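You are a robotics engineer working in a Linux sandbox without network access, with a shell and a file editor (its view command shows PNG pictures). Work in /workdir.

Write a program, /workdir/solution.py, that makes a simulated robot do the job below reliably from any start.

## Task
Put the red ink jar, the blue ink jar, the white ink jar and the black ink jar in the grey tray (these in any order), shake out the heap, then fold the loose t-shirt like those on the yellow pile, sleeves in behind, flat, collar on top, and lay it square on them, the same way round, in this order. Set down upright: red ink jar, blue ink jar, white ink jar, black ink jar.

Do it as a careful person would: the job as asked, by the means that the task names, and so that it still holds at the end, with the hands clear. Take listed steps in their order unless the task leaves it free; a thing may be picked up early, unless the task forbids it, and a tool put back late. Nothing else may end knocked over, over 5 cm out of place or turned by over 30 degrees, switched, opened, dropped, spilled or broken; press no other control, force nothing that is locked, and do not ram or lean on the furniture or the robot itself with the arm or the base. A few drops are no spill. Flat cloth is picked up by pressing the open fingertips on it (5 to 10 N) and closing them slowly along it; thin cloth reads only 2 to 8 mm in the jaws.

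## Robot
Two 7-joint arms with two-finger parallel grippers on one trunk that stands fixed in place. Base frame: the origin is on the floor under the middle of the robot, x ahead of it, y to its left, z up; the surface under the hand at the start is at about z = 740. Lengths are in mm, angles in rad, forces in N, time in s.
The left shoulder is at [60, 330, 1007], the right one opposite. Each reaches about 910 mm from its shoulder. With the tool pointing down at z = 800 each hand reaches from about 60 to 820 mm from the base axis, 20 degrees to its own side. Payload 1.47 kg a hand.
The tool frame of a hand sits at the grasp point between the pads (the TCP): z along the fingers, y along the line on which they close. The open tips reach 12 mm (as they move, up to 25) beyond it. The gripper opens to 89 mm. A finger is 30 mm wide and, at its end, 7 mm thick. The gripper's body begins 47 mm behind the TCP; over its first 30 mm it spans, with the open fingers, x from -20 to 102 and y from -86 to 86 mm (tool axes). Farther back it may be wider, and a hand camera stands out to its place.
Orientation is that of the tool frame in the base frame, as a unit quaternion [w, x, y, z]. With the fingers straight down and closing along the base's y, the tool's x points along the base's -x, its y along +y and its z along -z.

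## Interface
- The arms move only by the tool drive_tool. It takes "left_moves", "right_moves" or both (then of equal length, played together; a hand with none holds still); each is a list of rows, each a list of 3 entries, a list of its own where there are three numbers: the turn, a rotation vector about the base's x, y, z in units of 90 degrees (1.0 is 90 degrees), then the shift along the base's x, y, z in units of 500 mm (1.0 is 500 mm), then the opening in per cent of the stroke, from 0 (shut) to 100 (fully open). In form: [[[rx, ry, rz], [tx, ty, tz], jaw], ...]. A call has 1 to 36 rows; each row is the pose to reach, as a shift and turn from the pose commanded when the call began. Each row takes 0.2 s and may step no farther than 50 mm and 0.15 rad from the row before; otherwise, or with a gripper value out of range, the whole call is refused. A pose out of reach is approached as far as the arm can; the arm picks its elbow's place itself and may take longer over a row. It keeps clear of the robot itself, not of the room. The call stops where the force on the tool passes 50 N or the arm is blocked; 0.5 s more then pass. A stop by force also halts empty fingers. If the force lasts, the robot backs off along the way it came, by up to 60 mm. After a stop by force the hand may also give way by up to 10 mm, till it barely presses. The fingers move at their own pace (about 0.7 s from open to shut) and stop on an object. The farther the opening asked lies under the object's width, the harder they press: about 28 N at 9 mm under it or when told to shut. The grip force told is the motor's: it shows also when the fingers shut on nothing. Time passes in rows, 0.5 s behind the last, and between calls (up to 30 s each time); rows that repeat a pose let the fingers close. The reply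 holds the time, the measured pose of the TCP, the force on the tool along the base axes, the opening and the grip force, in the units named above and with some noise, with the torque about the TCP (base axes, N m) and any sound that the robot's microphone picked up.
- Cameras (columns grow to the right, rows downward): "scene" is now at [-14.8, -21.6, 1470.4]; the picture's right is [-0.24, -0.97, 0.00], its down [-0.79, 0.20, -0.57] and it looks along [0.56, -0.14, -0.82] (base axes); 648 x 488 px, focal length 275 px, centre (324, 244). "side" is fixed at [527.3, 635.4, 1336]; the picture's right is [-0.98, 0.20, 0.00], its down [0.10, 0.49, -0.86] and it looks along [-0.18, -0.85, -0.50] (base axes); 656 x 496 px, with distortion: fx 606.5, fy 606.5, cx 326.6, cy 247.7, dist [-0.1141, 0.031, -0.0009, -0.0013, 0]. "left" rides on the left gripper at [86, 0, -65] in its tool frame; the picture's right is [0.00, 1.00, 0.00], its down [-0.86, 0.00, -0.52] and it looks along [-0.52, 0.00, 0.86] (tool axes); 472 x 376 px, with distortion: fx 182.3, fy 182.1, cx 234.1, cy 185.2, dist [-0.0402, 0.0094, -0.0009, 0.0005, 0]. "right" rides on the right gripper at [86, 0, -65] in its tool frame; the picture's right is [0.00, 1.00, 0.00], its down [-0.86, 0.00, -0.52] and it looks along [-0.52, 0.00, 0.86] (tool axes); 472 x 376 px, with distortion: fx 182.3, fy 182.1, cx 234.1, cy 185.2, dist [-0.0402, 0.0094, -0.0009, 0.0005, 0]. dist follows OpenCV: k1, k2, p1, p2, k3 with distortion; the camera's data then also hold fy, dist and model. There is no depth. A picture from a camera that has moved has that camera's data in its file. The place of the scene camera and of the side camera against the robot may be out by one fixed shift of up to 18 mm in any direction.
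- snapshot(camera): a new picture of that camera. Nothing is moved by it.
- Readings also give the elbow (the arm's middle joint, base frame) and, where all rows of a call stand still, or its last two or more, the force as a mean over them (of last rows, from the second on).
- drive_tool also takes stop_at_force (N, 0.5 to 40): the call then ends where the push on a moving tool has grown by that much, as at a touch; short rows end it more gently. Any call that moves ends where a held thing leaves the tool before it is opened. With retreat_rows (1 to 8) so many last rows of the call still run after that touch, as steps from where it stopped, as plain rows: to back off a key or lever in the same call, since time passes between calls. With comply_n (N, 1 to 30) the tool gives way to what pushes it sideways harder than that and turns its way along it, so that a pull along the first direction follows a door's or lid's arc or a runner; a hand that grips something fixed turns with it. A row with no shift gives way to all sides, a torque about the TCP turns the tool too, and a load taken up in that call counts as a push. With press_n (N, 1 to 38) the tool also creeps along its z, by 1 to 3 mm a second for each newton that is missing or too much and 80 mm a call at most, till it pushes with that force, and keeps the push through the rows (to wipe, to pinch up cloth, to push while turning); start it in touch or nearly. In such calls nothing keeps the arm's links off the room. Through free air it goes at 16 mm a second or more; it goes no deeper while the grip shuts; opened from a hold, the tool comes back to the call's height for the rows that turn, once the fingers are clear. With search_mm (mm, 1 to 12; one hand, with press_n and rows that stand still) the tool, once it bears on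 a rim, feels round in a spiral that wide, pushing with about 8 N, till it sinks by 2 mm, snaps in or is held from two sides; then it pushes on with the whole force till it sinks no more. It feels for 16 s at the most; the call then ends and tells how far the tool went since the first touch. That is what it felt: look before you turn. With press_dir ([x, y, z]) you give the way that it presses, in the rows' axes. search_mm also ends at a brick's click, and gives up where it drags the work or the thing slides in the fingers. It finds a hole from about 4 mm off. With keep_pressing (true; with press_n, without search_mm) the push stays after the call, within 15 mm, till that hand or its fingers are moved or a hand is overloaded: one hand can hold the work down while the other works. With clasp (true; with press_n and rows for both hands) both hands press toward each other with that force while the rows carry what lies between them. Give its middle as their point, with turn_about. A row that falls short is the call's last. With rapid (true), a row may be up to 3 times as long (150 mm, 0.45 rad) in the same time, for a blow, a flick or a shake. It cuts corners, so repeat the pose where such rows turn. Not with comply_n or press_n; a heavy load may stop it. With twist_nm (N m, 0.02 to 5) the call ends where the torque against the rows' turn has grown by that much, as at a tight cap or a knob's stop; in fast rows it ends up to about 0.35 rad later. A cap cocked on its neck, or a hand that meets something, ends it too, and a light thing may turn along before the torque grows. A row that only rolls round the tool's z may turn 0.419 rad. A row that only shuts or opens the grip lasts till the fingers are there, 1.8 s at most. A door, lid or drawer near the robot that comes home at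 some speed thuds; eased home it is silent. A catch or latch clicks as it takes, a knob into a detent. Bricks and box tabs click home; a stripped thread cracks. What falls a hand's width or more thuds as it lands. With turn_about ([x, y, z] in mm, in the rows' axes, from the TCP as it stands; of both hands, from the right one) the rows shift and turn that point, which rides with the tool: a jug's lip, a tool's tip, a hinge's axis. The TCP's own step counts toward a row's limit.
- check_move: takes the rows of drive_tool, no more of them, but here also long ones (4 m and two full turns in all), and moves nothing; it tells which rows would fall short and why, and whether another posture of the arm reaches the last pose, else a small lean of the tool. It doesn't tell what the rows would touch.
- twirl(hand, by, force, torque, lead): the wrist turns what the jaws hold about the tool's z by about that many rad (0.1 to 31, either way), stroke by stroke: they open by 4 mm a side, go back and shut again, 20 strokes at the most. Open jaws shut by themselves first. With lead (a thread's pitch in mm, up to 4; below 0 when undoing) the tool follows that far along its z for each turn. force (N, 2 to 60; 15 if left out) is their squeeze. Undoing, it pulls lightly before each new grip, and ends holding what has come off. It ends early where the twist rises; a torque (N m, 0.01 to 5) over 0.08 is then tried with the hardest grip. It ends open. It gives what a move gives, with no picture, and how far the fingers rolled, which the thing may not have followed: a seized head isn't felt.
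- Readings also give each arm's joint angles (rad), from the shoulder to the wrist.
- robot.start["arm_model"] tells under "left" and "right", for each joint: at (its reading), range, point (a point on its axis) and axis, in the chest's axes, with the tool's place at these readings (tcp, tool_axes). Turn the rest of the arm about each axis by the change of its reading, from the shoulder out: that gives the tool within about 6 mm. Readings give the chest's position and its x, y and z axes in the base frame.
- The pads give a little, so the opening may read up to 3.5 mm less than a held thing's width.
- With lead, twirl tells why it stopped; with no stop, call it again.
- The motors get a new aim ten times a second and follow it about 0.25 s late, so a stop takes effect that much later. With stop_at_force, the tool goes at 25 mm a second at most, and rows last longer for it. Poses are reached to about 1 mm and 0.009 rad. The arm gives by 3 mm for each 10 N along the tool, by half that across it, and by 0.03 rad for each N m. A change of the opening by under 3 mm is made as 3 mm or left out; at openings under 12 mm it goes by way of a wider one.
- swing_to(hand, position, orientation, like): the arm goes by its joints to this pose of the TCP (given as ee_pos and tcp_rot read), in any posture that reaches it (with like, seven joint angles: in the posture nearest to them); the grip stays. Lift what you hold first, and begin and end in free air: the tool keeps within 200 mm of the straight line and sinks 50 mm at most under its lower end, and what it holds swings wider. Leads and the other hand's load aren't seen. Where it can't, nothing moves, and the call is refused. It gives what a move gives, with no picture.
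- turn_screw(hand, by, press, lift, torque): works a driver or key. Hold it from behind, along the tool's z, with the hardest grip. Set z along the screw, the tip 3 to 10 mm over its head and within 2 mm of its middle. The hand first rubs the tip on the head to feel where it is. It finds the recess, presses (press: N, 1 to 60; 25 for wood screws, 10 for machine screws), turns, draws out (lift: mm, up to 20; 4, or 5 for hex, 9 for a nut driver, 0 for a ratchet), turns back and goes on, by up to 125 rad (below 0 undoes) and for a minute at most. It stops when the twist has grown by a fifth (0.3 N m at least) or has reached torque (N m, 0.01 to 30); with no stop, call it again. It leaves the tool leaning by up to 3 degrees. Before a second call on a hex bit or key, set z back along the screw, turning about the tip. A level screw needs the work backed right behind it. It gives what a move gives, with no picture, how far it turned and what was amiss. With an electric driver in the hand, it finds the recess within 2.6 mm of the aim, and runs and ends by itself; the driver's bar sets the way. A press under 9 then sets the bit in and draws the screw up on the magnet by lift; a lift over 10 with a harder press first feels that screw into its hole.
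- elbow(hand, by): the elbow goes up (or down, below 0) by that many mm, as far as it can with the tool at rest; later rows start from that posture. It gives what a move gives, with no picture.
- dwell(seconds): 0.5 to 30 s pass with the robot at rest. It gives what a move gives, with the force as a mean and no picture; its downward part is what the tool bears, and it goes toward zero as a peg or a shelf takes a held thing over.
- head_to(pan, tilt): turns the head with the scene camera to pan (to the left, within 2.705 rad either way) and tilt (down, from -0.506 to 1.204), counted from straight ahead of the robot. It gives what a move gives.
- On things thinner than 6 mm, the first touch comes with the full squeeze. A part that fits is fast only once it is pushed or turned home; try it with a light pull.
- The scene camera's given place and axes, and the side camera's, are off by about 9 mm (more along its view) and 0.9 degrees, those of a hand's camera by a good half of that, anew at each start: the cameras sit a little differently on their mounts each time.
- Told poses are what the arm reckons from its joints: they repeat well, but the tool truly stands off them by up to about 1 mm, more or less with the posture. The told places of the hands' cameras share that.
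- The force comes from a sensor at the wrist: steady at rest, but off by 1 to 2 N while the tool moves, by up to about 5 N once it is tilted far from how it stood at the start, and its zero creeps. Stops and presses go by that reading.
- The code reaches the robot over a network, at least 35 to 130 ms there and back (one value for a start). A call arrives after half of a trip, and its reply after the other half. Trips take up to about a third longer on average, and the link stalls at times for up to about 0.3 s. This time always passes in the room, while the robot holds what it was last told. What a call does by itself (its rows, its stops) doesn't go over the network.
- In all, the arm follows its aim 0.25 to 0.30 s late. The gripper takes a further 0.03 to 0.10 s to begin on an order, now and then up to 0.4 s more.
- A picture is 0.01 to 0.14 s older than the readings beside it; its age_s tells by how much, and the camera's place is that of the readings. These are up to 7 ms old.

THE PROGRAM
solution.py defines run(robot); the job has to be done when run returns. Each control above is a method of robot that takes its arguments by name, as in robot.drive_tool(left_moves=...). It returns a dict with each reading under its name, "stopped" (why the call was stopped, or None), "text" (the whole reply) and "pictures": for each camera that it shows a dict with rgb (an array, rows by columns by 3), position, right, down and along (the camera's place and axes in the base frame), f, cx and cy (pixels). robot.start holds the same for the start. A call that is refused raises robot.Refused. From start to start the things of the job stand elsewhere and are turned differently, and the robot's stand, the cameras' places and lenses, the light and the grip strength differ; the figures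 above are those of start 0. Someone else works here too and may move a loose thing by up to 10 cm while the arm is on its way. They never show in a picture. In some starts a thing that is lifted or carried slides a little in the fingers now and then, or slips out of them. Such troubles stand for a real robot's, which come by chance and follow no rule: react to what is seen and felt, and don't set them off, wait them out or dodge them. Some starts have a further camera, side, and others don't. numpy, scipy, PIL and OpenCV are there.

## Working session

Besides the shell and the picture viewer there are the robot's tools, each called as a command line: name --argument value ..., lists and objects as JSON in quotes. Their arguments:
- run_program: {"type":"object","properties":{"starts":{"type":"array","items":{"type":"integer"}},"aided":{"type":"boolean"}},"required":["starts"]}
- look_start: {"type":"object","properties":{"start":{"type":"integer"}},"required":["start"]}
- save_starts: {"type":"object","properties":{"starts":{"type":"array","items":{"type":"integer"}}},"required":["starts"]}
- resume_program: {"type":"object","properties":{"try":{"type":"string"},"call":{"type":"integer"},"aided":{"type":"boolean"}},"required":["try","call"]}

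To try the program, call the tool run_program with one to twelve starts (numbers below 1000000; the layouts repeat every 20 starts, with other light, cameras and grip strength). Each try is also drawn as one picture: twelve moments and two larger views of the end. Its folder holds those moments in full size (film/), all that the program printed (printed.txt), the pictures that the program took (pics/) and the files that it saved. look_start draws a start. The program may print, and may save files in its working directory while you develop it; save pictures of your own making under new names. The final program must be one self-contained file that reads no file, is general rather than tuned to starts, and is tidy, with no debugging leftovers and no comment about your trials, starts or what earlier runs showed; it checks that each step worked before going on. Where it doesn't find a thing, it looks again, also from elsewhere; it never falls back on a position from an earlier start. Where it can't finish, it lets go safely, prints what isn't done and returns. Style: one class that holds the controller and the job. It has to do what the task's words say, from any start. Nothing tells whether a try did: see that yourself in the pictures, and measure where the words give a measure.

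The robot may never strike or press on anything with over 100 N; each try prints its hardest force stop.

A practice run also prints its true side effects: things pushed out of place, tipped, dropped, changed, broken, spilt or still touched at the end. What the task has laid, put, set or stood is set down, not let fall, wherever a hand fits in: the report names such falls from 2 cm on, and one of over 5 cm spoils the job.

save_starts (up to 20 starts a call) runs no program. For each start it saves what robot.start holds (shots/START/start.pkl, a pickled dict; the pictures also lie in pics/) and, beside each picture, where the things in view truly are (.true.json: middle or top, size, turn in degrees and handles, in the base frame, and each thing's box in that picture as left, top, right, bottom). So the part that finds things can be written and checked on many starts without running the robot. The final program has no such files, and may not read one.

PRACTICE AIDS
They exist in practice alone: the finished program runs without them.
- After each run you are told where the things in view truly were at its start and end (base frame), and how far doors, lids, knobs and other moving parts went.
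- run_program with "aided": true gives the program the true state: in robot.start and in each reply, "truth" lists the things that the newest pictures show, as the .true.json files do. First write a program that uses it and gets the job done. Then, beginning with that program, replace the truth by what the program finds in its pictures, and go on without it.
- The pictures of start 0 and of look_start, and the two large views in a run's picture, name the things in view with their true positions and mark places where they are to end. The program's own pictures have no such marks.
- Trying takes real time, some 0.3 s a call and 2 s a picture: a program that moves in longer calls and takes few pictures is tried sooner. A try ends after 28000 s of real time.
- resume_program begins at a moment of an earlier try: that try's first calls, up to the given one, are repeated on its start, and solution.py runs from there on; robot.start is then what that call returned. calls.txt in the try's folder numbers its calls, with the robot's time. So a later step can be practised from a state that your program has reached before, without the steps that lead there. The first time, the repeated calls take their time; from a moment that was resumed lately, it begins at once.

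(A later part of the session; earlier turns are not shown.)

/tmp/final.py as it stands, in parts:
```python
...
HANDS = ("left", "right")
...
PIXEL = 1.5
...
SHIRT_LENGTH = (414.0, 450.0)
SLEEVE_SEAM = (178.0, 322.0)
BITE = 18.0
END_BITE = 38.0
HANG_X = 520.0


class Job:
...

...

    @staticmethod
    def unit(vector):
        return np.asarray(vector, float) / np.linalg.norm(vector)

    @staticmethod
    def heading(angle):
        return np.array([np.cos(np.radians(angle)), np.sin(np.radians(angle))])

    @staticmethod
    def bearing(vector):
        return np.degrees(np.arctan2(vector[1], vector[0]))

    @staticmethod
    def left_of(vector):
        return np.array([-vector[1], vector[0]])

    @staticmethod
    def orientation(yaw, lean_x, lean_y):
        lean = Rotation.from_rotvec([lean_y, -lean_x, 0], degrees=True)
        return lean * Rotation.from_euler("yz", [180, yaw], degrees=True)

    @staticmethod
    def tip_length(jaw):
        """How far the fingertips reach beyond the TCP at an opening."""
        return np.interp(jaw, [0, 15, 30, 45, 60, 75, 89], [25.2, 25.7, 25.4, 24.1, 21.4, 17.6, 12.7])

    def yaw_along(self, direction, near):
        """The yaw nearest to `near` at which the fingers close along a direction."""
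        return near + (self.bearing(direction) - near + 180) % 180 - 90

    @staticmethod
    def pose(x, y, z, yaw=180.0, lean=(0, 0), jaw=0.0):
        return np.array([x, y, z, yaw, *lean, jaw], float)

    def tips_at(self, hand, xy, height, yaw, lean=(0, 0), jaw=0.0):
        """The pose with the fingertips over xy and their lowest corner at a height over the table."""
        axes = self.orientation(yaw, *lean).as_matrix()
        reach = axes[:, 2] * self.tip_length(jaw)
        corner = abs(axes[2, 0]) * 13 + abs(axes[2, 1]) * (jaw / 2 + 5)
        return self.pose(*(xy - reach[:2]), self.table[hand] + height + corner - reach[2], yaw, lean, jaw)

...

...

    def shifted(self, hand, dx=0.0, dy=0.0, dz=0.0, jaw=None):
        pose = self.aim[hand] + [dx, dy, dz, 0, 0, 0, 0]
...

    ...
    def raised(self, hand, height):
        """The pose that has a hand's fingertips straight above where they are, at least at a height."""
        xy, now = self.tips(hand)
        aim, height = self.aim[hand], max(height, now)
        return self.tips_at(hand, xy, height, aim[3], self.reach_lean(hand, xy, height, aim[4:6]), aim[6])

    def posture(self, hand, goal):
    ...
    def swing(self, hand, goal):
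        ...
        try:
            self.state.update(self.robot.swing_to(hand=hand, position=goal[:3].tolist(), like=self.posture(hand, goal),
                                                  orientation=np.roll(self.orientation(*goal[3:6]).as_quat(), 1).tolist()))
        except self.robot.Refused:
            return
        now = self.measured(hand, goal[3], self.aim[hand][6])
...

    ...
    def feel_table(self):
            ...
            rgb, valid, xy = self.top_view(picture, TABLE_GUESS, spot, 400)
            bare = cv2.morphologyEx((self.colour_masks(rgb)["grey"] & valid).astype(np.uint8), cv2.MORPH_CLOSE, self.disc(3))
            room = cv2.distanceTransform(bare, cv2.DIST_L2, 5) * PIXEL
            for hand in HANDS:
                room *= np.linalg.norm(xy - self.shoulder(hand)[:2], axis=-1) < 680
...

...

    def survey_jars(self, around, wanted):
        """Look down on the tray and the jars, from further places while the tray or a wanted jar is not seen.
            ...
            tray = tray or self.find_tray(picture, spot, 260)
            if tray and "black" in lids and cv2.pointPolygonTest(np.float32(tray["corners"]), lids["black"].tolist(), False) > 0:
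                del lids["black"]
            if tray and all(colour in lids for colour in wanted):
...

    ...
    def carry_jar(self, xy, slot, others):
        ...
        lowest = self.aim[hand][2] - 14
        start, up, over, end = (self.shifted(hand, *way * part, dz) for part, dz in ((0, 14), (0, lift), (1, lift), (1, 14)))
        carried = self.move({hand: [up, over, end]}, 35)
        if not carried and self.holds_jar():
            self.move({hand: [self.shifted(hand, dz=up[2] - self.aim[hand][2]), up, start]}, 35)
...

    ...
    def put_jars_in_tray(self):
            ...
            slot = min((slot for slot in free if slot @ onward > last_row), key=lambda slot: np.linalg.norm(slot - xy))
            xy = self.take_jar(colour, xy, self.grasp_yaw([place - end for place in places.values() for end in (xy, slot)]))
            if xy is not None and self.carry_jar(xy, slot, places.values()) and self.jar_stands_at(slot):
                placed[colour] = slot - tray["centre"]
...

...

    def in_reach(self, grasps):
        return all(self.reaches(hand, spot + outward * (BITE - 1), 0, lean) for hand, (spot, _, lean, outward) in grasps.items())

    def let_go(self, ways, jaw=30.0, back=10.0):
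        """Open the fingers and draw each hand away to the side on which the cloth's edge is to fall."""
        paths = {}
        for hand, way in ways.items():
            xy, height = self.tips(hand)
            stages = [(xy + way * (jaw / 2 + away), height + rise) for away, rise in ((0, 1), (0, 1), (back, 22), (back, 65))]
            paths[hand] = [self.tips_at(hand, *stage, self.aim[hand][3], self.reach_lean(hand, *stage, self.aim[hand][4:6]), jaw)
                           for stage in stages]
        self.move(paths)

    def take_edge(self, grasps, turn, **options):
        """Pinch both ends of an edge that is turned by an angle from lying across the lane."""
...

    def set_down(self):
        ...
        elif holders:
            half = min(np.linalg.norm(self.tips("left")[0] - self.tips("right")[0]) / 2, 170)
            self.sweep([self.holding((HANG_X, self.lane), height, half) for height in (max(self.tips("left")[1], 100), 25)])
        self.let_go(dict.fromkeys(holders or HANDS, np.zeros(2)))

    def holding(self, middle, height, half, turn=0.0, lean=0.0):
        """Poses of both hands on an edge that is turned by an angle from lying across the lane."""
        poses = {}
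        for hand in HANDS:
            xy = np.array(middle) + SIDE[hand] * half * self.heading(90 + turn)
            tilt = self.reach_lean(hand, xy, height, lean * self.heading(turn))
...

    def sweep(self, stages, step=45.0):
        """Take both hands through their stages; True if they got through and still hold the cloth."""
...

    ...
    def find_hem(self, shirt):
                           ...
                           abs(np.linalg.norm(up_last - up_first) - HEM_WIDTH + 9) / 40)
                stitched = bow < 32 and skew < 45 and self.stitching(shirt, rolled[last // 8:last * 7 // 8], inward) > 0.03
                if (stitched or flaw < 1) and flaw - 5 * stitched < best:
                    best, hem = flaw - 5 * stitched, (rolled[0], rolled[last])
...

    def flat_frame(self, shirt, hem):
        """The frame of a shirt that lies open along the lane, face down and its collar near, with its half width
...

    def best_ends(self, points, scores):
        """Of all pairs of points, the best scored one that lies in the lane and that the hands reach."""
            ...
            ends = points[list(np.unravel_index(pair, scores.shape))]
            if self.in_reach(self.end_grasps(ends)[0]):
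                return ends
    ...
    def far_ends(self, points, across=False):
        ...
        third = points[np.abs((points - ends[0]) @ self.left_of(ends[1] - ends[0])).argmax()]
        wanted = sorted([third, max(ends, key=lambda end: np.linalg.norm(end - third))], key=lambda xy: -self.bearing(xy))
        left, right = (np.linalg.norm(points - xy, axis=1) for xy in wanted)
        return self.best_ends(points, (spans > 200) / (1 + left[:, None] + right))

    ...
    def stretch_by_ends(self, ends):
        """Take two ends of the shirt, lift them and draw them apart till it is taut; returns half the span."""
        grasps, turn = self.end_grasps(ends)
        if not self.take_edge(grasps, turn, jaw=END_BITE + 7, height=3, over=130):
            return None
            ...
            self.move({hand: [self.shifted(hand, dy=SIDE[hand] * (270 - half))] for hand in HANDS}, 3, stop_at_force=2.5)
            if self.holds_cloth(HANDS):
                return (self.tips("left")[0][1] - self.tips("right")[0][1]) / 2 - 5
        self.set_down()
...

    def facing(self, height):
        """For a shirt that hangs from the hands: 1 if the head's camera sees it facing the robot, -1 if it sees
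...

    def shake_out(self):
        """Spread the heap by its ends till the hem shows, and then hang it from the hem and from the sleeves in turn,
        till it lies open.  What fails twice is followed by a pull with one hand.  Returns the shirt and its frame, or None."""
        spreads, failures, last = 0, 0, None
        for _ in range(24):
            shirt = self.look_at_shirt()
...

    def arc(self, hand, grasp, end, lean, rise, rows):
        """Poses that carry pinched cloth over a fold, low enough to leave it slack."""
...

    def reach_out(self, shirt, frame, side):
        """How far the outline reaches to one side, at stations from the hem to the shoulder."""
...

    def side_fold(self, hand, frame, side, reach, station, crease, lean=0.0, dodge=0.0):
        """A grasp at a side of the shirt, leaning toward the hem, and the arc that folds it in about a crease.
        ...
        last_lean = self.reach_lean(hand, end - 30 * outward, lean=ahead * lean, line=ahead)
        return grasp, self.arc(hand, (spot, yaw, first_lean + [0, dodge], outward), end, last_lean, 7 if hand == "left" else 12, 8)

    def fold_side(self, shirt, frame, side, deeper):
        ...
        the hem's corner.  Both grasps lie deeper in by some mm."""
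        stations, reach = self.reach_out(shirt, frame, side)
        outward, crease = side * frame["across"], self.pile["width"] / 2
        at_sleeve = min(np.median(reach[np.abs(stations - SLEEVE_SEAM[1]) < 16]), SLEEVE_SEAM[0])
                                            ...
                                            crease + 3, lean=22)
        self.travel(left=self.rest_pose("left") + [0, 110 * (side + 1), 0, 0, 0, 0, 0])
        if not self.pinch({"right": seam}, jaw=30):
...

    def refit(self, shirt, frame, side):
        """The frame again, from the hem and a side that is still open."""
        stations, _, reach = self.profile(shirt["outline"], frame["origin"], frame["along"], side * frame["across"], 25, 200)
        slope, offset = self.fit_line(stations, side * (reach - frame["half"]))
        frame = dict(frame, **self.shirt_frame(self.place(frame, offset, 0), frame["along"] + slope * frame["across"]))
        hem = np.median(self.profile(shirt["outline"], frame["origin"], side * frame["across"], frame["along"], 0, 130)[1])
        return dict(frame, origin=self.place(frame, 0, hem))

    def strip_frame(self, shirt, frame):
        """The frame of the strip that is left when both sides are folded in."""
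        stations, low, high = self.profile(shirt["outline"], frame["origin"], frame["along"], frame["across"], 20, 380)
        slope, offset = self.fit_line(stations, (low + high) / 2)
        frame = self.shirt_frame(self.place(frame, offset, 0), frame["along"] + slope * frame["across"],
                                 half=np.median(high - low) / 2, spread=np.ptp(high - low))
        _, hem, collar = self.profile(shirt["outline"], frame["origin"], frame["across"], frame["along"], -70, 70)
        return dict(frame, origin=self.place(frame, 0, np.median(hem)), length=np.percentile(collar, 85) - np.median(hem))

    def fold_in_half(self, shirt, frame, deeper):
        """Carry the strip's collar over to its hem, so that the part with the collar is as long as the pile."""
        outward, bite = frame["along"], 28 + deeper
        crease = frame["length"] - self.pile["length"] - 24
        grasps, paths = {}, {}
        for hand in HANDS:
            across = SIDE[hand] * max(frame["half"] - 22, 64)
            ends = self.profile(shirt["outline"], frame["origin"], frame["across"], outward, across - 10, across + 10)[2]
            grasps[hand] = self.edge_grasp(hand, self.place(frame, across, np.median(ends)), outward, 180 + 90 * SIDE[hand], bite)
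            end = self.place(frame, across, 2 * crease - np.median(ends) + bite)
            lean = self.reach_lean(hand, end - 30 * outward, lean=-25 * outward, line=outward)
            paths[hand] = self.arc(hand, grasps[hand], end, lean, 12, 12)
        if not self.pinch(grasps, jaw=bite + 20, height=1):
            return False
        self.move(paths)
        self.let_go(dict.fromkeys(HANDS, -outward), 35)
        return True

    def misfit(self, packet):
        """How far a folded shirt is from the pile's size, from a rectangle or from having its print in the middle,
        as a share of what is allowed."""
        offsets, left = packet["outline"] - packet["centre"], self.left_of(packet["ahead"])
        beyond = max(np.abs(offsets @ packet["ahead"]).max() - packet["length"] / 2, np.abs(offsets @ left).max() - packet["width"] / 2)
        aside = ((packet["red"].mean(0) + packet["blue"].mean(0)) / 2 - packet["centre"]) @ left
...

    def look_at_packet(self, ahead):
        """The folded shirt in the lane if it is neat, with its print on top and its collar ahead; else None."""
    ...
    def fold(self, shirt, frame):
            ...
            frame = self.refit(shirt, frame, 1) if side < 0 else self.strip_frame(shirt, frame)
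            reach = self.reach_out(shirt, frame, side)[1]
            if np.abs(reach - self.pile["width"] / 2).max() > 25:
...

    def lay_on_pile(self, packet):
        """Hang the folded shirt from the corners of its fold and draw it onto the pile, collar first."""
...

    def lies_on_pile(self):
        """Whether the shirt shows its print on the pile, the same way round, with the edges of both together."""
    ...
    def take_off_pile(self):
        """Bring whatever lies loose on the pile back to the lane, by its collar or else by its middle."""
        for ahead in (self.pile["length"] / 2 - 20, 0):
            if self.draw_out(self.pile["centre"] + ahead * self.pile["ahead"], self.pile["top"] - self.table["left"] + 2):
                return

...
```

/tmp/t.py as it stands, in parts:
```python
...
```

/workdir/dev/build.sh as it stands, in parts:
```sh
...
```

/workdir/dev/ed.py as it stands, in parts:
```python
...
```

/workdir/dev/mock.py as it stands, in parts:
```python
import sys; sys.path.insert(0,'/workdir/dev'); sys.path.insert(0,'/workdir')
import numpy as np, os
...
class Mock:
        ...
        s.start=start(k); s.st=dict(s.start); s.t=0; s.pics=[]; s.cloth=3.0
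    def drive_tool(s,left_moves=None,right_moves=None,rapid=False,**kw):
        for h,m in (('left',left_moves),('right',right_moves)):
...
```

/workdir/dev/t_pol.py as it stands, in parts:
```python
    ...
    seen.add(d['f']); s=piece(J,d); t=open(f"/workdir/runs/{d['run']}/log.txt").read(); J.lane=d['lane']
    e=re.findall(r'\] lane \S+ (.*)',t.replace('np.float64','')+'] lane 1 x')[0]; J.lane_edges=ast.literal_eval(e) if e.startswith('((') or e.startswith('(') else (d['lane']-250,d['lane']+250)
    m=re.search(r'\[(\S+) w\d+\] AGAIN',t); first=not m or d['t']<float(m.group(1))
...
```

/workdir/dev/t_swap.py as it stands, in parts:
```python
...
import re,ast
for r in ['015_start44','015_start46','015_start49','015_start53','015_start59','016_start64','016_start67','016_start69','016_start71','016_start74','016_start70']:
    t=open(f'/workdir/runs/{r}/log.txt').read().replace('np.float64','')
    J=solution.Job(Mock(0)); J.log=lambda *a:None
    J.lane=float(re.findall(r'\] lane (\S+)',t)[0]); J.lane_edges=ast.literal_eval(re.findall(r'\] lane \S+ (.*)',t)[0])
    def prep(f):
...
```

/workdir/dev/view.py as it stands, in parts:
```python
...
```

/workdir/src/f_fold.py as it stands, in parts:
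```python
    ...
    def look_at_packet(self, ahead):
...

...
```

```bash
cd /workdir && cat > dev/t_same.py <<'E'
import sys,pickle; sys.path.insert(0,'/workdir/dev')
from mock import *
rec=[]
class M(Mock):
    def drive_tool(s,**k):
        rec.append(np.concatenate([np.r_[r[0],r[1],r[2]/100] for h in ('left_moves','right_moves') for r in k.get(h,[])])); return super().drive_tool(**k)
for d,c,a in (('A',(505,425),3),('B',(519,421),29)):
    J=solution.Dev(M(0)); J.P={'dry':d}; J.lane=60; J.lane_edges=(-190,310); J.travel()
    J.pile=dict(centre=np.array(c,float),ahead=J.heading(a),top=780,length=206,width=177)
    J.dry_run(); J.set_down()
from seq import views
import re,ast
for r in ['016_start64','016_start79','016_start70']:
    t=open(f'/workdir/runs/{r}/log.txt').read().replace('np.float64','')
    J=solution.Job(M(0)); J.log=lambda *a:None; J.P={}; J.brief=J.tr=lambda *a:None
    J.pile=dict(centre=np.array([505.,425]),ahead=J.heading(3),top=780,length=211,width=177); J.travel()
    J.lane=float(re.findall(r'\] lane (\S+)',t)[0]); J.lane_edges=ast.literal_eval(re.findall(r'\] lane \S+ (.*)',t)[0])
    def prep(f):
        p=P(load(f)); p['grey']=J.table_grey(p,'left'); return p
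    V=views(r); J.look_from=lambda *a: prep(V.pop(0)); J.snapshot=lambda c: prep(pics(r,'scene')[0]); V[:]=V[-5:]
    o=J.shake_out(); pk=J.fold(*o); rec.append(np.r_[pk['centre'],J.misfit(pk)]); J.lay_on_pile(pk)
if sys.argv[1]=='save': pickle.dump(rec,open('/tmp/same.pkl','wb')); print(len(rec))
else:
    old=pickle.load(open('/tmp/same.pkl','rb')); print(len(old),len(rec),[(i,len(a),len(b)) for i,(a,b) in enumerate(zip(old,rec)) if len(a)!=len(b) or np.abs(a-b).max()>1e-6])
E
sh dev/build.sh; python dev/t_same.py save | tail -3
```

```text
Traceback (most recent call last):
  File "/workdir/dev/t_same.py", line 21, in <module>
    o=J.shake_out(); pk=J.fold(*o); rec.append(np.r_[pk['centre'],J.misfit(pk)]); J.lay_on_pile(pk)
  File "/workdir/solution.py", line 963, in shake_out
    shirt = self.look_at_shirt()
  File "/workdir/solution.py", line 740, in look_at_shirt
    picture = self.look_from("left", self.viewpoint("left", spot, 530, lean=(11, 0)))
  File "/workdir/dev/t_same.py", line 20, in <lambda>
    V=views(r); J.look_from=lambda *a: prep(V.pop(0)); J.snapshot=lambda c: prep(pics(r,'scene')[0]); V[:]=V[-5:]
                                            ~~~~~^^^
IndexError: pop from empty list
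```

```bash
cd /workdir && python - <<'E'
import sys; sys.path.insert(0,'dev')
from ed import *
sub('dev/t_same.py',"p=P(load(f)); p['grey']","p=P(load(f)); p['mount']=np.array(re.findall(r'pile True \\[(.*?)\\]',t)[0].split(),float)*('left' in f); p['grey']")
E
python dev/t_same.py save | tail -3
```

```text
Traceback (most recent call last):
  File "/workdir/dev/t_same.py", line 21, in <module>
    o=J.shake_out(); pk=J.fold(*o); rec.append(np.r_[pk['centre'],J.misfit(pk)]); J.lay_on_pile(pk)
  File "/workdir/solution.py", line 963, in shake_out
    shirt = self.look_at_shirt()
  File "/workdir/solution.py", line 740, in look_at_shirt
    picture = self.look_from("left", self.viewpoint("left", spot, 530, lean=(11, 0)))
  File "/workdir/dev/t_same.py", line 20, in <lambda>
    V=views(r); J.look_from=lambda *a: prep(V.pop(0)); J.snapshot=lambda c: prep(pics(r,'scene')[0]); V[:]=V[-5:]
                                            ~~~~~^^^
IndexError: pop from empty list
```

```bash
cd /workdir && sed 's/J.log=lambda \*a:None; J.P={}/J.log=print; J.P={}/; s/V\[:\]=V\[-5:\]/V[:]=V[-5:]; print(V)/' dev/t_same.py > /tmp/t.py; python /tmp/t.py save 2>&1 | head -20 | cut -c1-300
```

```text
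['/workdir/runs/016_start64/pics/212_left.png', '/workdir/runs/016_start64/pics/224_left.png', '/workdir/runs/016_start64/pics/240_left.png', '/workdir/runs/016_start64/pics/257_left.png', '/workdir/runs/016_start64/pics/267_left.png']
  ACT hem
side -1 True [93.0, 92.0, 90.0, 86.0, 83.0, 79.0, 79.0, 79.0, 80.0] None None
  strip [-86.0, -86.0, -87.0, -89.0, -89.0, -90.0, -93.0] [88.0, 84.0, 79.0, 76.0, 69.0, 61.0, 63.0]
side 1 True [86.0, 84.0, 84.0, 84.0, 83.0, 82.0, 77.0, 72.0, 81.0] None None
half None None
  misfit 3 170 217 4
  misfit 3 170 217 4
  run 174 189
['/workdir/runs/016_start79/pics/262_left.png', '/workdir/runs/016_start79/pics/273_left.png', '/workdir/runs/016_start79/pics/290_left.png', '/workdir/runs/016_start79/pics/306_left.png', '/workdir/runs/016_start79/pics/316_left.png']
  ACT hem
side -1 True [85.0, 85.0, 86.0, 84.0, 83.0, 82.0, 79.0, 78.0, 77.0] None None
  strip [-87.0, -88.0, -88.0, -85.0, -84.0, -86.0, -82.0] [90.0, 90.0, 87.0, 84.0, 78.0, 77.0, 73.0]
side 1 True [87.0, 90.0, 88.0, 87.0, 85.0, 83.0, 80.0, 81.0, 79.0] None None
half None None
  misfit 4 181 211 -7
  misfit 4 181 211 -7
  run 168 183
['/workdir/runs/016_start70/pics/201_left.png', '/workdir/runs/016_start70/pics/218_left.png', '/workdir/runs/016_start70/pics/234_left.png', '/workdir/runs/016_start70/pics/243_left.png', '/workdir/runs/016_start70/pics/253_left.png']
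  ACT hem
```

```bash
cd /workdir && sed -i "s/,'016_start70'\]/]/" dev/t_same.py && python dev/t_same.py save | tail -1 && python - <<'E'
import sys; sys.path.insert(0,'dev')
from ed import *
f='src/a_head.py'
sub(f,'''        try:
            self.state.update(self.robot.swing_to(hand=hand, position=goal[:3].tolist(), like=self.posture(hand, goal),
                                                  orientation=np.roll(self.orientation(*goal[3:6]).as_quat(), 1).tolist()))
''','''        quaternion = np.roll(self.orientation(*goal[3:6]).as_quat(), 1)
        try:
            self.state.update(self.robot.swing_to(hand=hand, position=goal[:3].tolist(),
                                                  orientation=quaternion.tolist(), like=self.posture(hand, goal)))
''')
sub(f,'''    def shifted(self''','''    def reaching(self, hand, xy, height, yaw, lean=(0, 0), jaw=0.0):
        """The pose with the fingertips at a place, leaning more if the arm needs it."""
        return self.tips_at(hand, xy, height, yaw, self.reach_lean(hand, xy, height, lean), jaw)

    def shifted(self''')
sub(f,'''        xy, now = self.tips(hand)
        aim, height = self.aim[hand], max(height, now)
        return self.tips_at(hand, xy, height, aim[3], self.reach_lean(hand, xy, height, aim[4:6]), aim[6])
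''','''        (xy, now), aim = self.tips(hand), self.aim[hand]
        return self.reaching(hand, xy, max(height, now), aim[3], aim[4:6], aim[6])
''')
f='src/b_vision.py'
sub(f,'''            bare = cv2.morphologyEx((self.colour_masks(rgb)["grey"] & valid).astype(np.uint8), cv2.MORPH_CLOSE, self.disc(3))
            room = cv2.distanceTransform(bare, cv2.DIST_L2, 5) * PIXEL
''','''            bare = (self.colour_masks(rgb)["grey"] & valid).astype(np.uint8)
            room = cv2.distanceTransform(cv2.morphologyEx(bare, cv2.MORPH_CLOSE, self.disc(3)), cv2.DIST_L2, 5) * PIXEL
''')
f='src/c_jars.py'
sub(f,'''            if tray and "black" in lids and cv2.pointPolygonTest(np.float32(tray["corners"]), lids["black"].tolist(), False) > 0:
''','''            if tray and "black" in lids and self.in_tray(tray, lids["black"]):
''')
sub(f,'''    def survey_jars(''','''    @staticmethod
    def in_tray(tray, xy):
        return cv2.pointPolygonTest(np.float32(tray["corners"]), xy.tolist(), False) > 0

    def survey_jars(''')
sub(f,'''        start, up, over, end = (self.shifted(hand, *way * part, dz) for part, dz in ((0, 14), (0, lift), (1, lift), (1, 14)))
''','''        start, up, over, end = (self.shifted(hand, *way * part, dz)
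                                for part, dz in ((0, 14), (0, lift), (1, lift), (1, 14)))
''')
sub(f,'''            xy = self.take_jar(colour, xy, self.grasp_yaw([place - end for place in places.values() for end in (xy, slot)]))
''','''            yaw = self.grasp_yaw([place - end for place in places.values() for end in (xy, slot)])
            xy = self.take_jar(colour, xy, yaw)
''')
f='src/e_shake.py'
between(f,'    def in_reach(','    def take_edge(','''    def in_reach(self, grasps):
        return all(self.reaches(hand, spot + outward * (BITE - 1), 0, lean)
                   for hand, (spot, _, lean, outward) in grasps.items())

    def let_go(self, ways, jaw=30.0, back=10.0):
        """Open the fingers and draw each hand away to the side on which the cloth's edge is to fall."""
        paths = {}
        for hand, way in ways.items():
            (xy, height), aim = self.tips(hand), self.aim[hand]
            paths[hand] = [self.reaching(hand, xy + way * (jaw / 2 + away), height + rise, aim[3], aim[4:6], jaw)
                           for away, rise in ((0, 1), (0, 1), (back, 22), (back, 65))]
        self.move(paths)

''')
sub(f,'''            half = min(np.linalg.norm(self.tips("left")[0] - self.tips("right")[0]) / 2, 170)
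            self.sweep([self.holding((HANG_X, self.lane), height, half) for height in (max(self.tips("left")[1], 100), 25)])
''','''            (left, now), (right, _) = map(self.tips, HANDS)
            half = min(np.linalg.norm(left - right) / 2, 170)
            self.sweep([self.holding((HANG_X, self.lane), height, half) for height in (max(now, 100), 25)])
''')
between(f,'        poses = {}\n        for hand in HANDS:\n            xy = np.array(middle)','    def sweep(','''        return {hand: self.reaching(hand, middle + SIDE[hand] * half * self.heading(90 + turn), height,
                                    self.grip_yaw[hand] + turn, lean * self.heading(turn)) for hand in HANDS}

''')
sub(f,'''                stitched = bow < 32 and skew < 45 and self.stitching(shirt, rolled[last // 8:last * 7 // 8], inward) > 0.03
''','''                middle = rolled[last // 8:last * 7 // 8]
                stitched = bow < 32 and skew < 45 and self.stitching(shirt, middle, inward) > 0.03
''')
between(f,'    def flat_frame(','    def best_ends(','''    @staticmethod
    def place(frame, across, along):
        return frame["origin"] + across * frame["across"] + along * frame["along"]

    def sides(self, shirt, frame, first, last, side=1):
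        """Stations along a shirt, and its least and greatest offset toward a side at each."""
        return self.profile(shirt["outline"], frame["origin"], frame["along"], side * frame["across"], first, last)

    def ends(self, shirt, frame, first, last, side=1):
        """Stations across a shirt toward a side, and its least and greatest offset toward the collar at each."""
        return self.profile(shirt["outline"], frame["origin"], side * frame["across"], frame["along"], first, last)

    def centred(self, frame, stations, offsets, **sizes):
        """A frame, moved onto the line that runs through offsets at stations."""
        slope, offset = self.fit_line(stations, offsets)
        return self.shirt_frame(self.place(frame, offset, 0), frame["along"] + slope * frame["across"], **sizes)

    def flat_frame(self, shirt, hem):
        """The frame of a shirt that lies open along the lane, face down and its collar near; else None."""
        frame = self.shirt_frame(np.mean(hem, 0), self.left_of(hem[1] - hem[0]))
        stations, low, high = self.sides(shirt, frame, 15, 200)
        in_lane = frame["along"][0] <= -0.97 and abs(frame["origin"][1] - self.lane) <= 25
        if len(stations) < 35 or self.shows_print(shirt) or not in_lane:
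            return None
        frame = self.centred(frame, stations, (low + high) / 2, half=np.median(high - low) / 2)
        frame["length"] = ((shirt["outline"] - frame["origin"]) @ frame["along"]).max()
        _, low, high = self.sides(shirt, frame, 15, frame["length"] - 80)
        whole = min(-low.max(), high.min()) > frame["half"] - 16 and 2 * frame["half"] > HEM_WIDTH - 8
        return frame if whole and SHIRT_LENGTH[0] < frame["length"] < SHIRT_LENGTH[1] else None

    def turn_of(self, line):
        """The angle by which a line that points from the right hand to the left is turned from across the lane."""
        return (self.bearing(line) + 90) % 360 - 180

    def end_grasps(self, ends):
        """Grasps at two ends of the shirt, the left one first."""
        line = self.unit(ends[0] - ends[1])
        return {hand: self.edge_grasp(hand, end, SIDE[hand] * line, 180 + self.turn_of(line), END_BITE)
                for hand, end in zip(HANDS, ends)}

''')
sub(f,"self.in_reach(self.end_grasps(ends)[0])","self.in_reach(self.end_grasps(ends))")
sub(f,'''        wanted = sorted([third, max(ends, key=lambda end: np.linalg.norm(end - third))], key=lambda xy: -self.bearing(xy))
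        left, right = (np.linalg.norm(points - xy, axis=1) for xy in wanted)
''','''        other = max(ends, key=lambda end: np.linalg.norm(end - third))
        right, left = (np.linalg.norm(points - xy, axis=1) for xy in sorted([third, other], key=self.bearing))
''')
between(f,'        grasps, turn = self.end_grasps(ends)\n','            if self.holds_cloth(HANDS):\n                return (self.tips','''        turn = self.turn_of(ends[0] - ends[1])
        if not self.take_edge(self.end_grasps(ends), turn, jaw=END_BITE + 7, height=3, over=130):
            return None
        middle, half = np.mean(ends, 0), max(np.linalg.norm(ends[0] - ends[1]) / 2 - END_BITE, 110)
        way = [HANG_X, self.lane] - middle
        if self.sweep([self.holding(middle + way * part, STRETCH_HEIGHT * part ** 0.5, half, turn * (1 - part))
                       for part in (0.25, 0.5, 0.75, 1)], 80):
            self.raise_elbows()
            apart = {hand: [self.shifted(hand, dy=SIDE[hand] * (270 - half))] for hand in HANDS}
            self.move(apart, 3, stop_at_force=2.5)
''')
between(f,'    def facing(','    def shake_out(','''    def facing(self):
        """For a shirt that is stretched between the hands: 1 if the head's camera sees it facing the robot,
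        -1 if it sees it facing away, 0 if it sees no print."""
        level = self.table["left"] + STRETCH_HEIGHT - 60
        pieces = self.cloth_pieces(self.snapshot("scene"), level, (HANG_X, self.lane), 170)
        return self.print_side(pieces[0], [0, 1]) if pieces else 0

    def hang_length(self):
        """How far a shirt that has been shaken hangs down from the hands, as the head's camera sees it."""
        picture, level = self.snapshot("scene"), self.table["left"] + SHAKE_HEIGHT
        pieces = self.cloth_pieces(picture, level, (HANG_X - 140, self.lane), 200)
        if not pieces:
            return SHAKE_HEIGHT
        eye, nearest = picture["position"], pieces[0]["outline"][:, 0].min()
        return (eye[2] - level) * (HANG_X - nearest) / (nearest - eye[0])

    def lay_down(self, half, across):
        """Draw the shirt that hangs from its ends onto the table, along the lane or across it."""
        middle, top = np.array([HANG_X, self.lane]), np.clip(self.hang_length() + 45, 250, SHAKE_HEIGHT)
        self.log('  top', round(top))
        first, last = np.array([(510, 125), (510, -45)] if across else [(710, self.lane), (390, self.lane)])
        turn, slack = (90, 20) if across else (0, 0)
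        stages = [self.holding(middle + (first - middle) * part, SHAKE_HEIGHT + (top - SHAKE_HEIGHT) * part,
                               half - slack * part, turn * part) for part in (0.2, 0.4, 0.6, 0.8, 1, 1, 1)]
        stages += [self.holding(first + (last - first) * part ** 0.85, top + (10 - top) * part,
                                half - max(slack, 20 * part), turn) for part in np.arange(1, 11) / 10]
        if not self.sweep(stages, 80):
            return False
        self.let_go({hand: SIDE[hand] * self.heading(turn + 90) for hand in HANDS}, back=0)
        return True

    def spread_by_ends(self, ends, red_side=(0, 0)):
        """Stretch and shake the shirt between two of its ends and lay it down: along the lane if it faces the robot,
        else across it, so that the hands can change ends.  Returns "along" or "across", or None if it failed."""
        half = None if ends is None else self.stretch_by_ends(ends)
        if half is None:
            return None
        across = (self.facing() or (ends[0] - ends[1]) @ red_side) < 0
        self.log('  facing', -int(across), round(half))
        shake = [self.holding((HANG_X, self.lane), SHAKE_HEIGHT - dip, half) for dip in (0, 0, 60, 0, 0, 0)]
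        if self.sweep(shake, 80) and self.lay_down(half, across):
            return "across" if across else "along"
        self.set_down()
        return None

    def lay_out_by_hem(self, hem, red_side):
        """Hang the shirt from the corners of its hem, shake it, and draw it out along the lane.  It comes to lie
        face down if the left hand can take its red side without crossing the right one."""
        corners = sorted(hem, key=lambda corner: -corner @ red_side)
        if self.bearing(corners[0]) < self.bearing(corners[1]) - 3:
            corners.reverse()
        line, outward = self.unit(corners[0] - corners[1]), self.left_of(self.unit(hem[0] - hem[1]))
        turn = self.turn_of(line)
        near_yaw = turn + (90 if turn > 25 else 270)
        grasps = {hand: self.edge_grasp(hand, corner - SIDE[hand] * line * HEM_INSET, outward, near_yaw)
                  for hand, corner in zip(HANDS, corners)}
        if not (self.in_reach(grasps) and self.take_edge(grasps, turn)):
            return False
        middle, half = np.mean(corners, 0), np.linalg.norm(corners[0] - corners[1]) / 2 - HEM_INSET + 1
        way = [540, self.lane] - middle
        lifted = self.sweep([self.holding(middle + way * part, 5 + 260 * part, half, turn * (1 - part))
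                             for part in (0.25, 0.5, 0.75, 1)], 90)
        self.raise_elbows()
        shake = [(400, 465), (400, 425), (400, 465), (400, 465), (377, 455), (353, 445), (330, 435), (330, 435)]
        draw = [(340, 417), (350, 400), (385, 372), *np.linspace((420, 345), (690, 50), 8), (712, 28), (733, 7)]
        stages = [self.holding((x, self.lane), height, half, lean=10) for x, height in shake + draw]
        if not (lifted and self.sweep(stages, 90)):
            self.set_down()
            return False
        self.let_go(dict.fromkeys(HANDS, np.array([1.0, 0.0])))
        return True

    def draw_out(self, spot, height=0.0):
        """Lift the shirt with the left hand from a spot at a height, and lay it in a line across the lane."""
        def over(xy, z):
            return self.reaching("left", xy, z, 180, jaw=self.aim["left"][6])

        self.travel(left=over(spot, height + 140))
        grasp = spot, 180, self.reach_lean("left", spot, line=np.array([1, 0])), np.zeros(2)
        if not self.pinch({"left": grasp}, jaw=50, height=height + 3, over=height + 110):
            return False
        first, last = np.array([HANG_X, self.lane - 100]), np.array([HANG_X, self.lane + 170])
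        path = [over(spot, 250), over(first, 440), over(first, 380), over(first, 440), over(first, 440)]
        path += [over(first + (last - first) * part, 440 - 425 * part) for part in (0.3, 0.6, 1)]
        if not (self.move({"left": path}) and self.holds_cloth(["left"])):
            self.set_down()
            return False
        self.let_go({"left": np.array([0.0, 1.0])}, 50, back=0)
        return True

''')
sub(f,'''        """Spread the heap by its ends till the hem shows, and then hang it from the hem and from the sleeves in turn,
        till it lies open.  What fails twice is followed by a pull with one hand.  Returns the shirt and its frame, or None."""
''','''        """Spread the heap by its ends till the hem shows, and then hang it from the hem and from the sleeves
        in turn, till it lies open.  What fails twice is followed by a pull with one hand.
        Returns the shirt and its frame, or None."""
''')
sub('src/a_head.py','HANG_X = 520.0\n','HEM_INSET = 14.0\nHANG_X = 520.0\nSTRETCH_HEIGHT = 280.0\nSHAKE_HEIGHT = 430.0\n')
f='src/f_fold.py'
between(f,'    @staticmethod\n    def place(','    def arc(','')
between(f,'    def reach_out(','    def side_fold(','')
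sub(f,'''        return grasp, self.arc(hand, (spot, yaw, first_lean + [0, dodge], outward), end, last_lean, 7 if hand == "left" else 12, 8)
''','''        rise = 7 if hand == "left" else 12
        return grasp, self.arc(hand, (spot, yaw, first_lean + [0, dodge], outward), end, last_lean, rise, 8)
''')
between(f,'        stations, reach = self.reach_out(shirt, frame, side)\n','        self.travel(left=self.rest_pose','''        stations, _, reach = self.sides(shirt, frame, 15, SHOULDER_STATION, side)
        outward, crease = side * frame["across"], self.pile["width"] / 2
        at_sleeve = min(np.median(reach[np.abs(stations - SLEEVE_SEAM[1]) < 16]), SLEEVE_SEAM[0])
        at_hem = np.median(reach[stations < 40])
        seam, seam_arc = self.side_fold("right", frame, side, at_sleeve - deeper, SLEEVE_SEAM[1], crease - 4,
                                        dodge=16 * (side > 0))
        corner, corner_arc = self.side_fold("left", frame, side, at_hem - deeper, 18 + deeper, crease + 3, lean=22)
''')
sub('src/a_head.py','SLEEVE_SEAM =','SHOULDER_STATION = 375.0\nSLEEVE_SEAM =')
between(f,'    def refit(','    def look_at_packet(','''    def refit(self, shirt, frame, side):
        """The frame again, from the hem and a side that is still open."""
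        stations, _, reach = self.sides(shirt, frame, 25, 200, side)
        frame = self.centred(frame, stations, side * (reach - frame["half"]), half=frame["half"])
        return dict(frame, origin=self.place(frame, 0, np.median(self.ends(shirt, frame, 0, 130, side)[1])))

    def strip_frame(self, shirt, frame):
        """The frame of the strip that is left when both sides are folded in."""
        stations, low, high = self.sides(shirt, frame, 20, 380)
        self.log('  strip', low[::12].round().tolist(), high[::12].round().tolist())
        frame = self.centred(frame, stations, (low + high) / 2, half=np.median(high - low) / 2)
        _, hem, collar = self.ends(shirt, frame, -70, 70)
        hem, collar = np.median(hem), np.percentile(collar, 85)
        return dict(frame, origin=self.place(frame, 0, hem), length=collar - hem)

    def fold_in_half(self, shirt, frame, deeper):
        """Carry the strip's collar over to its hem, so that the part with the collar is as long as the pile."""
        outward, bite = frame["along"], 28 + deeper
        crease = frame["length"] - self.pile["length"] - self.P.get('longer', 24)
        grasps, paths = {}, {}
        for hand in HANDS:
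            across = SIDE[hand] * max(frame["half"] - 22, 64)
            edge = np.median(self.ends(shirt, frame, across - 10, across + 10)[2])
            grasps[hand] = self.edge_grasp(hand, self.place(frame, across, edge), outward, 180 + 90 * SIDE[hand], bite)
            end = self.place(frame, across, 2 * crease - edge + bite)
            lean = self.reach_lean(hand, end - 30 * outward, lean=-25 * outward, line=outward)
            paths[hand] = self.arc(hand, grasps[hand], end, lean, 12, 12)
        if not self.pinch(grasps, jaw=bite + 20, height=1):
            return False
        self.move(paths)
        self.let_go(dict.fromkeys(HANDS, -outward), 35)
        return True

    def misfit(self, packet):
        """How far a folded shirt is from the pile's size, from a rectangle or from having its print in the middle,
        as a share of what is allowed."""
        axes = np.array([packet["ahead"], self.left_of(packet["ahead"])])
        size = np.array([packet["length"], packet["width"]])
        beyond = (np.abs((packet["outline"] - packet["centre"]) @ axes.T) - size / 2).max()
        aside = ((packet["red"].mean(0) + packet["blue"].mean(0)) / 2 - packet["centre"]) @ axes[1]
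        self.log('  misfit', round(beyond), round(packet['width']), round(packet['length']), round(aside))
        return max(*np.abs(size - [self.pile["length"], self.pile["width"]]) / 25, beyond / 15, abs(aside) / 22)

''')
sub(f,"reach = self.reach_out(shirt, frame, side)[1]","reach = self.sides(shirt, frame, 15, SHOULDER_STATION, side)[2]")
between(f,'    def lay_on_pile(','    def lies_on_pile(','''    def longest_draw(self, corner, ahead, hang, height):
        """How far ahead of a corner of the pile the right hand gets at a height, up to nearly the shirt's hang."""
        for draw in np.arange(hang - 15, hang / 2, -5):
            xy = corner + ahead * draw
            if self.reaches("right", xy, height, self.reach_lean("right", xy, height, ahead * 15)):
                return draw
        return hang / 2

    def lay_on_pile(self, packet):
        """Hang the folded shirt from the corners of its fold and draw it onto the pile, collar first."""
        ahead, bite, half = packet["ahead"], 28, max(packet["width"] / 2 - 20, 64)
        fold, turn = packet["centre"] - ahead * packet["length"] / 2, self.bearing(ahead)
        grasps = {hand: self.edge_grasp(hand, fold + SIDE[hand] * half * self.left_of(ahead), -ahead,
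                                        180 + 90 * SIDE[hand], bite) for hand in HANDS}
        self.travel()
        if not self.take_edge(grasps, turn, jaw=bite + 22, height=4, over=80):
            return False
        hang, top = packet["length"] - bite, self.pile["top"] - self.table["left"]
        high = hang + top + 25
        stages = [self.holding(fold + ahead * (bite + hang * 0.4 * part), high * part, half, turn, 15 * part)
                  for part in (0.1, 0.3, 0.65, 1)]
        ahead, turn = self.pile["ahead"], self.bearing(self.pile["ahead"])
        near = self.pile["centre"] - ahead * (packet["length"] / 2 - bite + 8)
        draw = self.longest_draw(near - self.left_of(ahead) * half, ahead, hang, hang + top)
        self.log('  run', round(draw), round(hang))
        if not self.sweep(stages + [self.holding(near + ahead * draw, high, half, turn, 15)] * 3):
            self.set_down()
            return False
        self.sweep([self.holding(near + ahead * min(draw, hang * (1 - part)),
                                 top + 4 + hang * (1 - part) + 10 * np.sin(np.pi * part), half, turn, 15 + 5 * part)
                    for part in np.arange(0, 11) / 10])
        self.let_go(dict.fromkeys(HANDS, -ahead), 30, back=15)
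        return True

''')
sub(f,'''        for ahead in (self.pile["length"] / 2 - 20, 0):
            if self.draw_out(self.pile["centre"] + ahead * self.pile["ahead"], self.pile["top"] - self.table["left"] + 2):
''','''        height = self.pile["top"] - self.table["left"] + 2
        for ahead in (self.pile["length"] / 2 - 20, 0):
            if self.draw_out(self.pile["centre"] + ahead * self.pile["ahead"], height):
''')
sub(f,"self.P.get('neat', 1)","1")
E
sh dev/build.sh; python dev/t_same.py cmp | tail -3; python dev/final.py /tmp/final.py
```

```text
194
194 194 []
1251 lines
```

```bash
cd /workdir && python dev/final.py && cp solution.py old/final_017.py && mkdir -p old/src017 && cp src/*.py dev/x.py dev/hook.py old/src017/ && tail -75 solution.py
```

```text
1251 lines

    def lies_on_pile(self):
        """Whether the shirt shows its print on the pile, the same way round, with the edges of both together."""
        top = self.folded_shirt(self.pile["centre"], self.pile["top"] + 12)
        return (top is not None and self.misfit(top) < 1 and top["ahead"] @ self.pile["ahead"] > np.cos(np.radians(10))
                and np.linalg.norm(top["centre"] - self.pile["centre"]) < 15)

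    def take_off_pile(self):
        """Bring whatever lies loose on the pile back to the lane, by its collar or else by its middle."""
        height = self.pile["top"] - self.table["left"] + 2
        for ahead in (self.pile["length"] / 2 - 20, 0):
            if self.draw_out(self.pile["centre"] + ahead * self.pile["ahead"], height):
                return

    # ------------------------------------------------------------------- the job

    def put_on_pile(self, packet):
        """Lay the folded shirt on the pile, where that is now; True if it lies there neatly."""
        for _ in range(3):
            self.pile.update(self.folded_shirt(self.pile["centre"], self.pile["top"] - 8) or {})
            if self.lay_on_pile(packet):
                return self.lies_on_pile()
            packet = self.look_at_packet(packet["ahead"])
            if packet is None:
                break
        return False

    def work(self):
        """Take the steps in their order and tick them off; stop at one that cannot be done."""
        self.state.update(self.robot.head_to(pan=0.1, tilt=0.85))
        if not (self.feel_table() and self.put_jars_in_tray()):
            return
        self.done = 1
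        if not self.measure_pile():
            return
        self.find_lane()
        self.tidy_shirt()

    def tidy_shirt(self):
        """Shake the shirt out, fold it and lay it on the pile; begin afresh where the result is not neat."""
        for goes_left in (3, 2, 1, 0):
            opened = self.shake_out()
            self.done = 2 if opened else 1
            if not opened:
                return
            packet = self.fold(*opened)
            if packet:
                self.done = 4 if self.put_on_pile(packet) else 3
                if self.done == 4 or not goes_left:
                    return
                self.take_off_pile()

    def run(self):
        try:
            self.work()
            self.travel()
        except Exception as error:
            print(f"Stopped by {error!r}")
            self.let_go_safely()
        finally:
            if self.done < len(STEPS):
                print("Not done: " + "; ".join(STEPS[self.done:]))

    def let_go_safely(self):
        """Set down whatever the hands hold and take them clear."""
        if self.lane is not None:
            self.set_down()
        elif self.holds_jar():
            self.move({"right": [self.shifted("right", dz=-LID_HEIGHT - 10)]}, 3, stop_at_force=3)
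            self.move({"right": [self.shifted("right", jaw=58)]})
        self.travel()


def run(robot):
    Job(robot).run()
```

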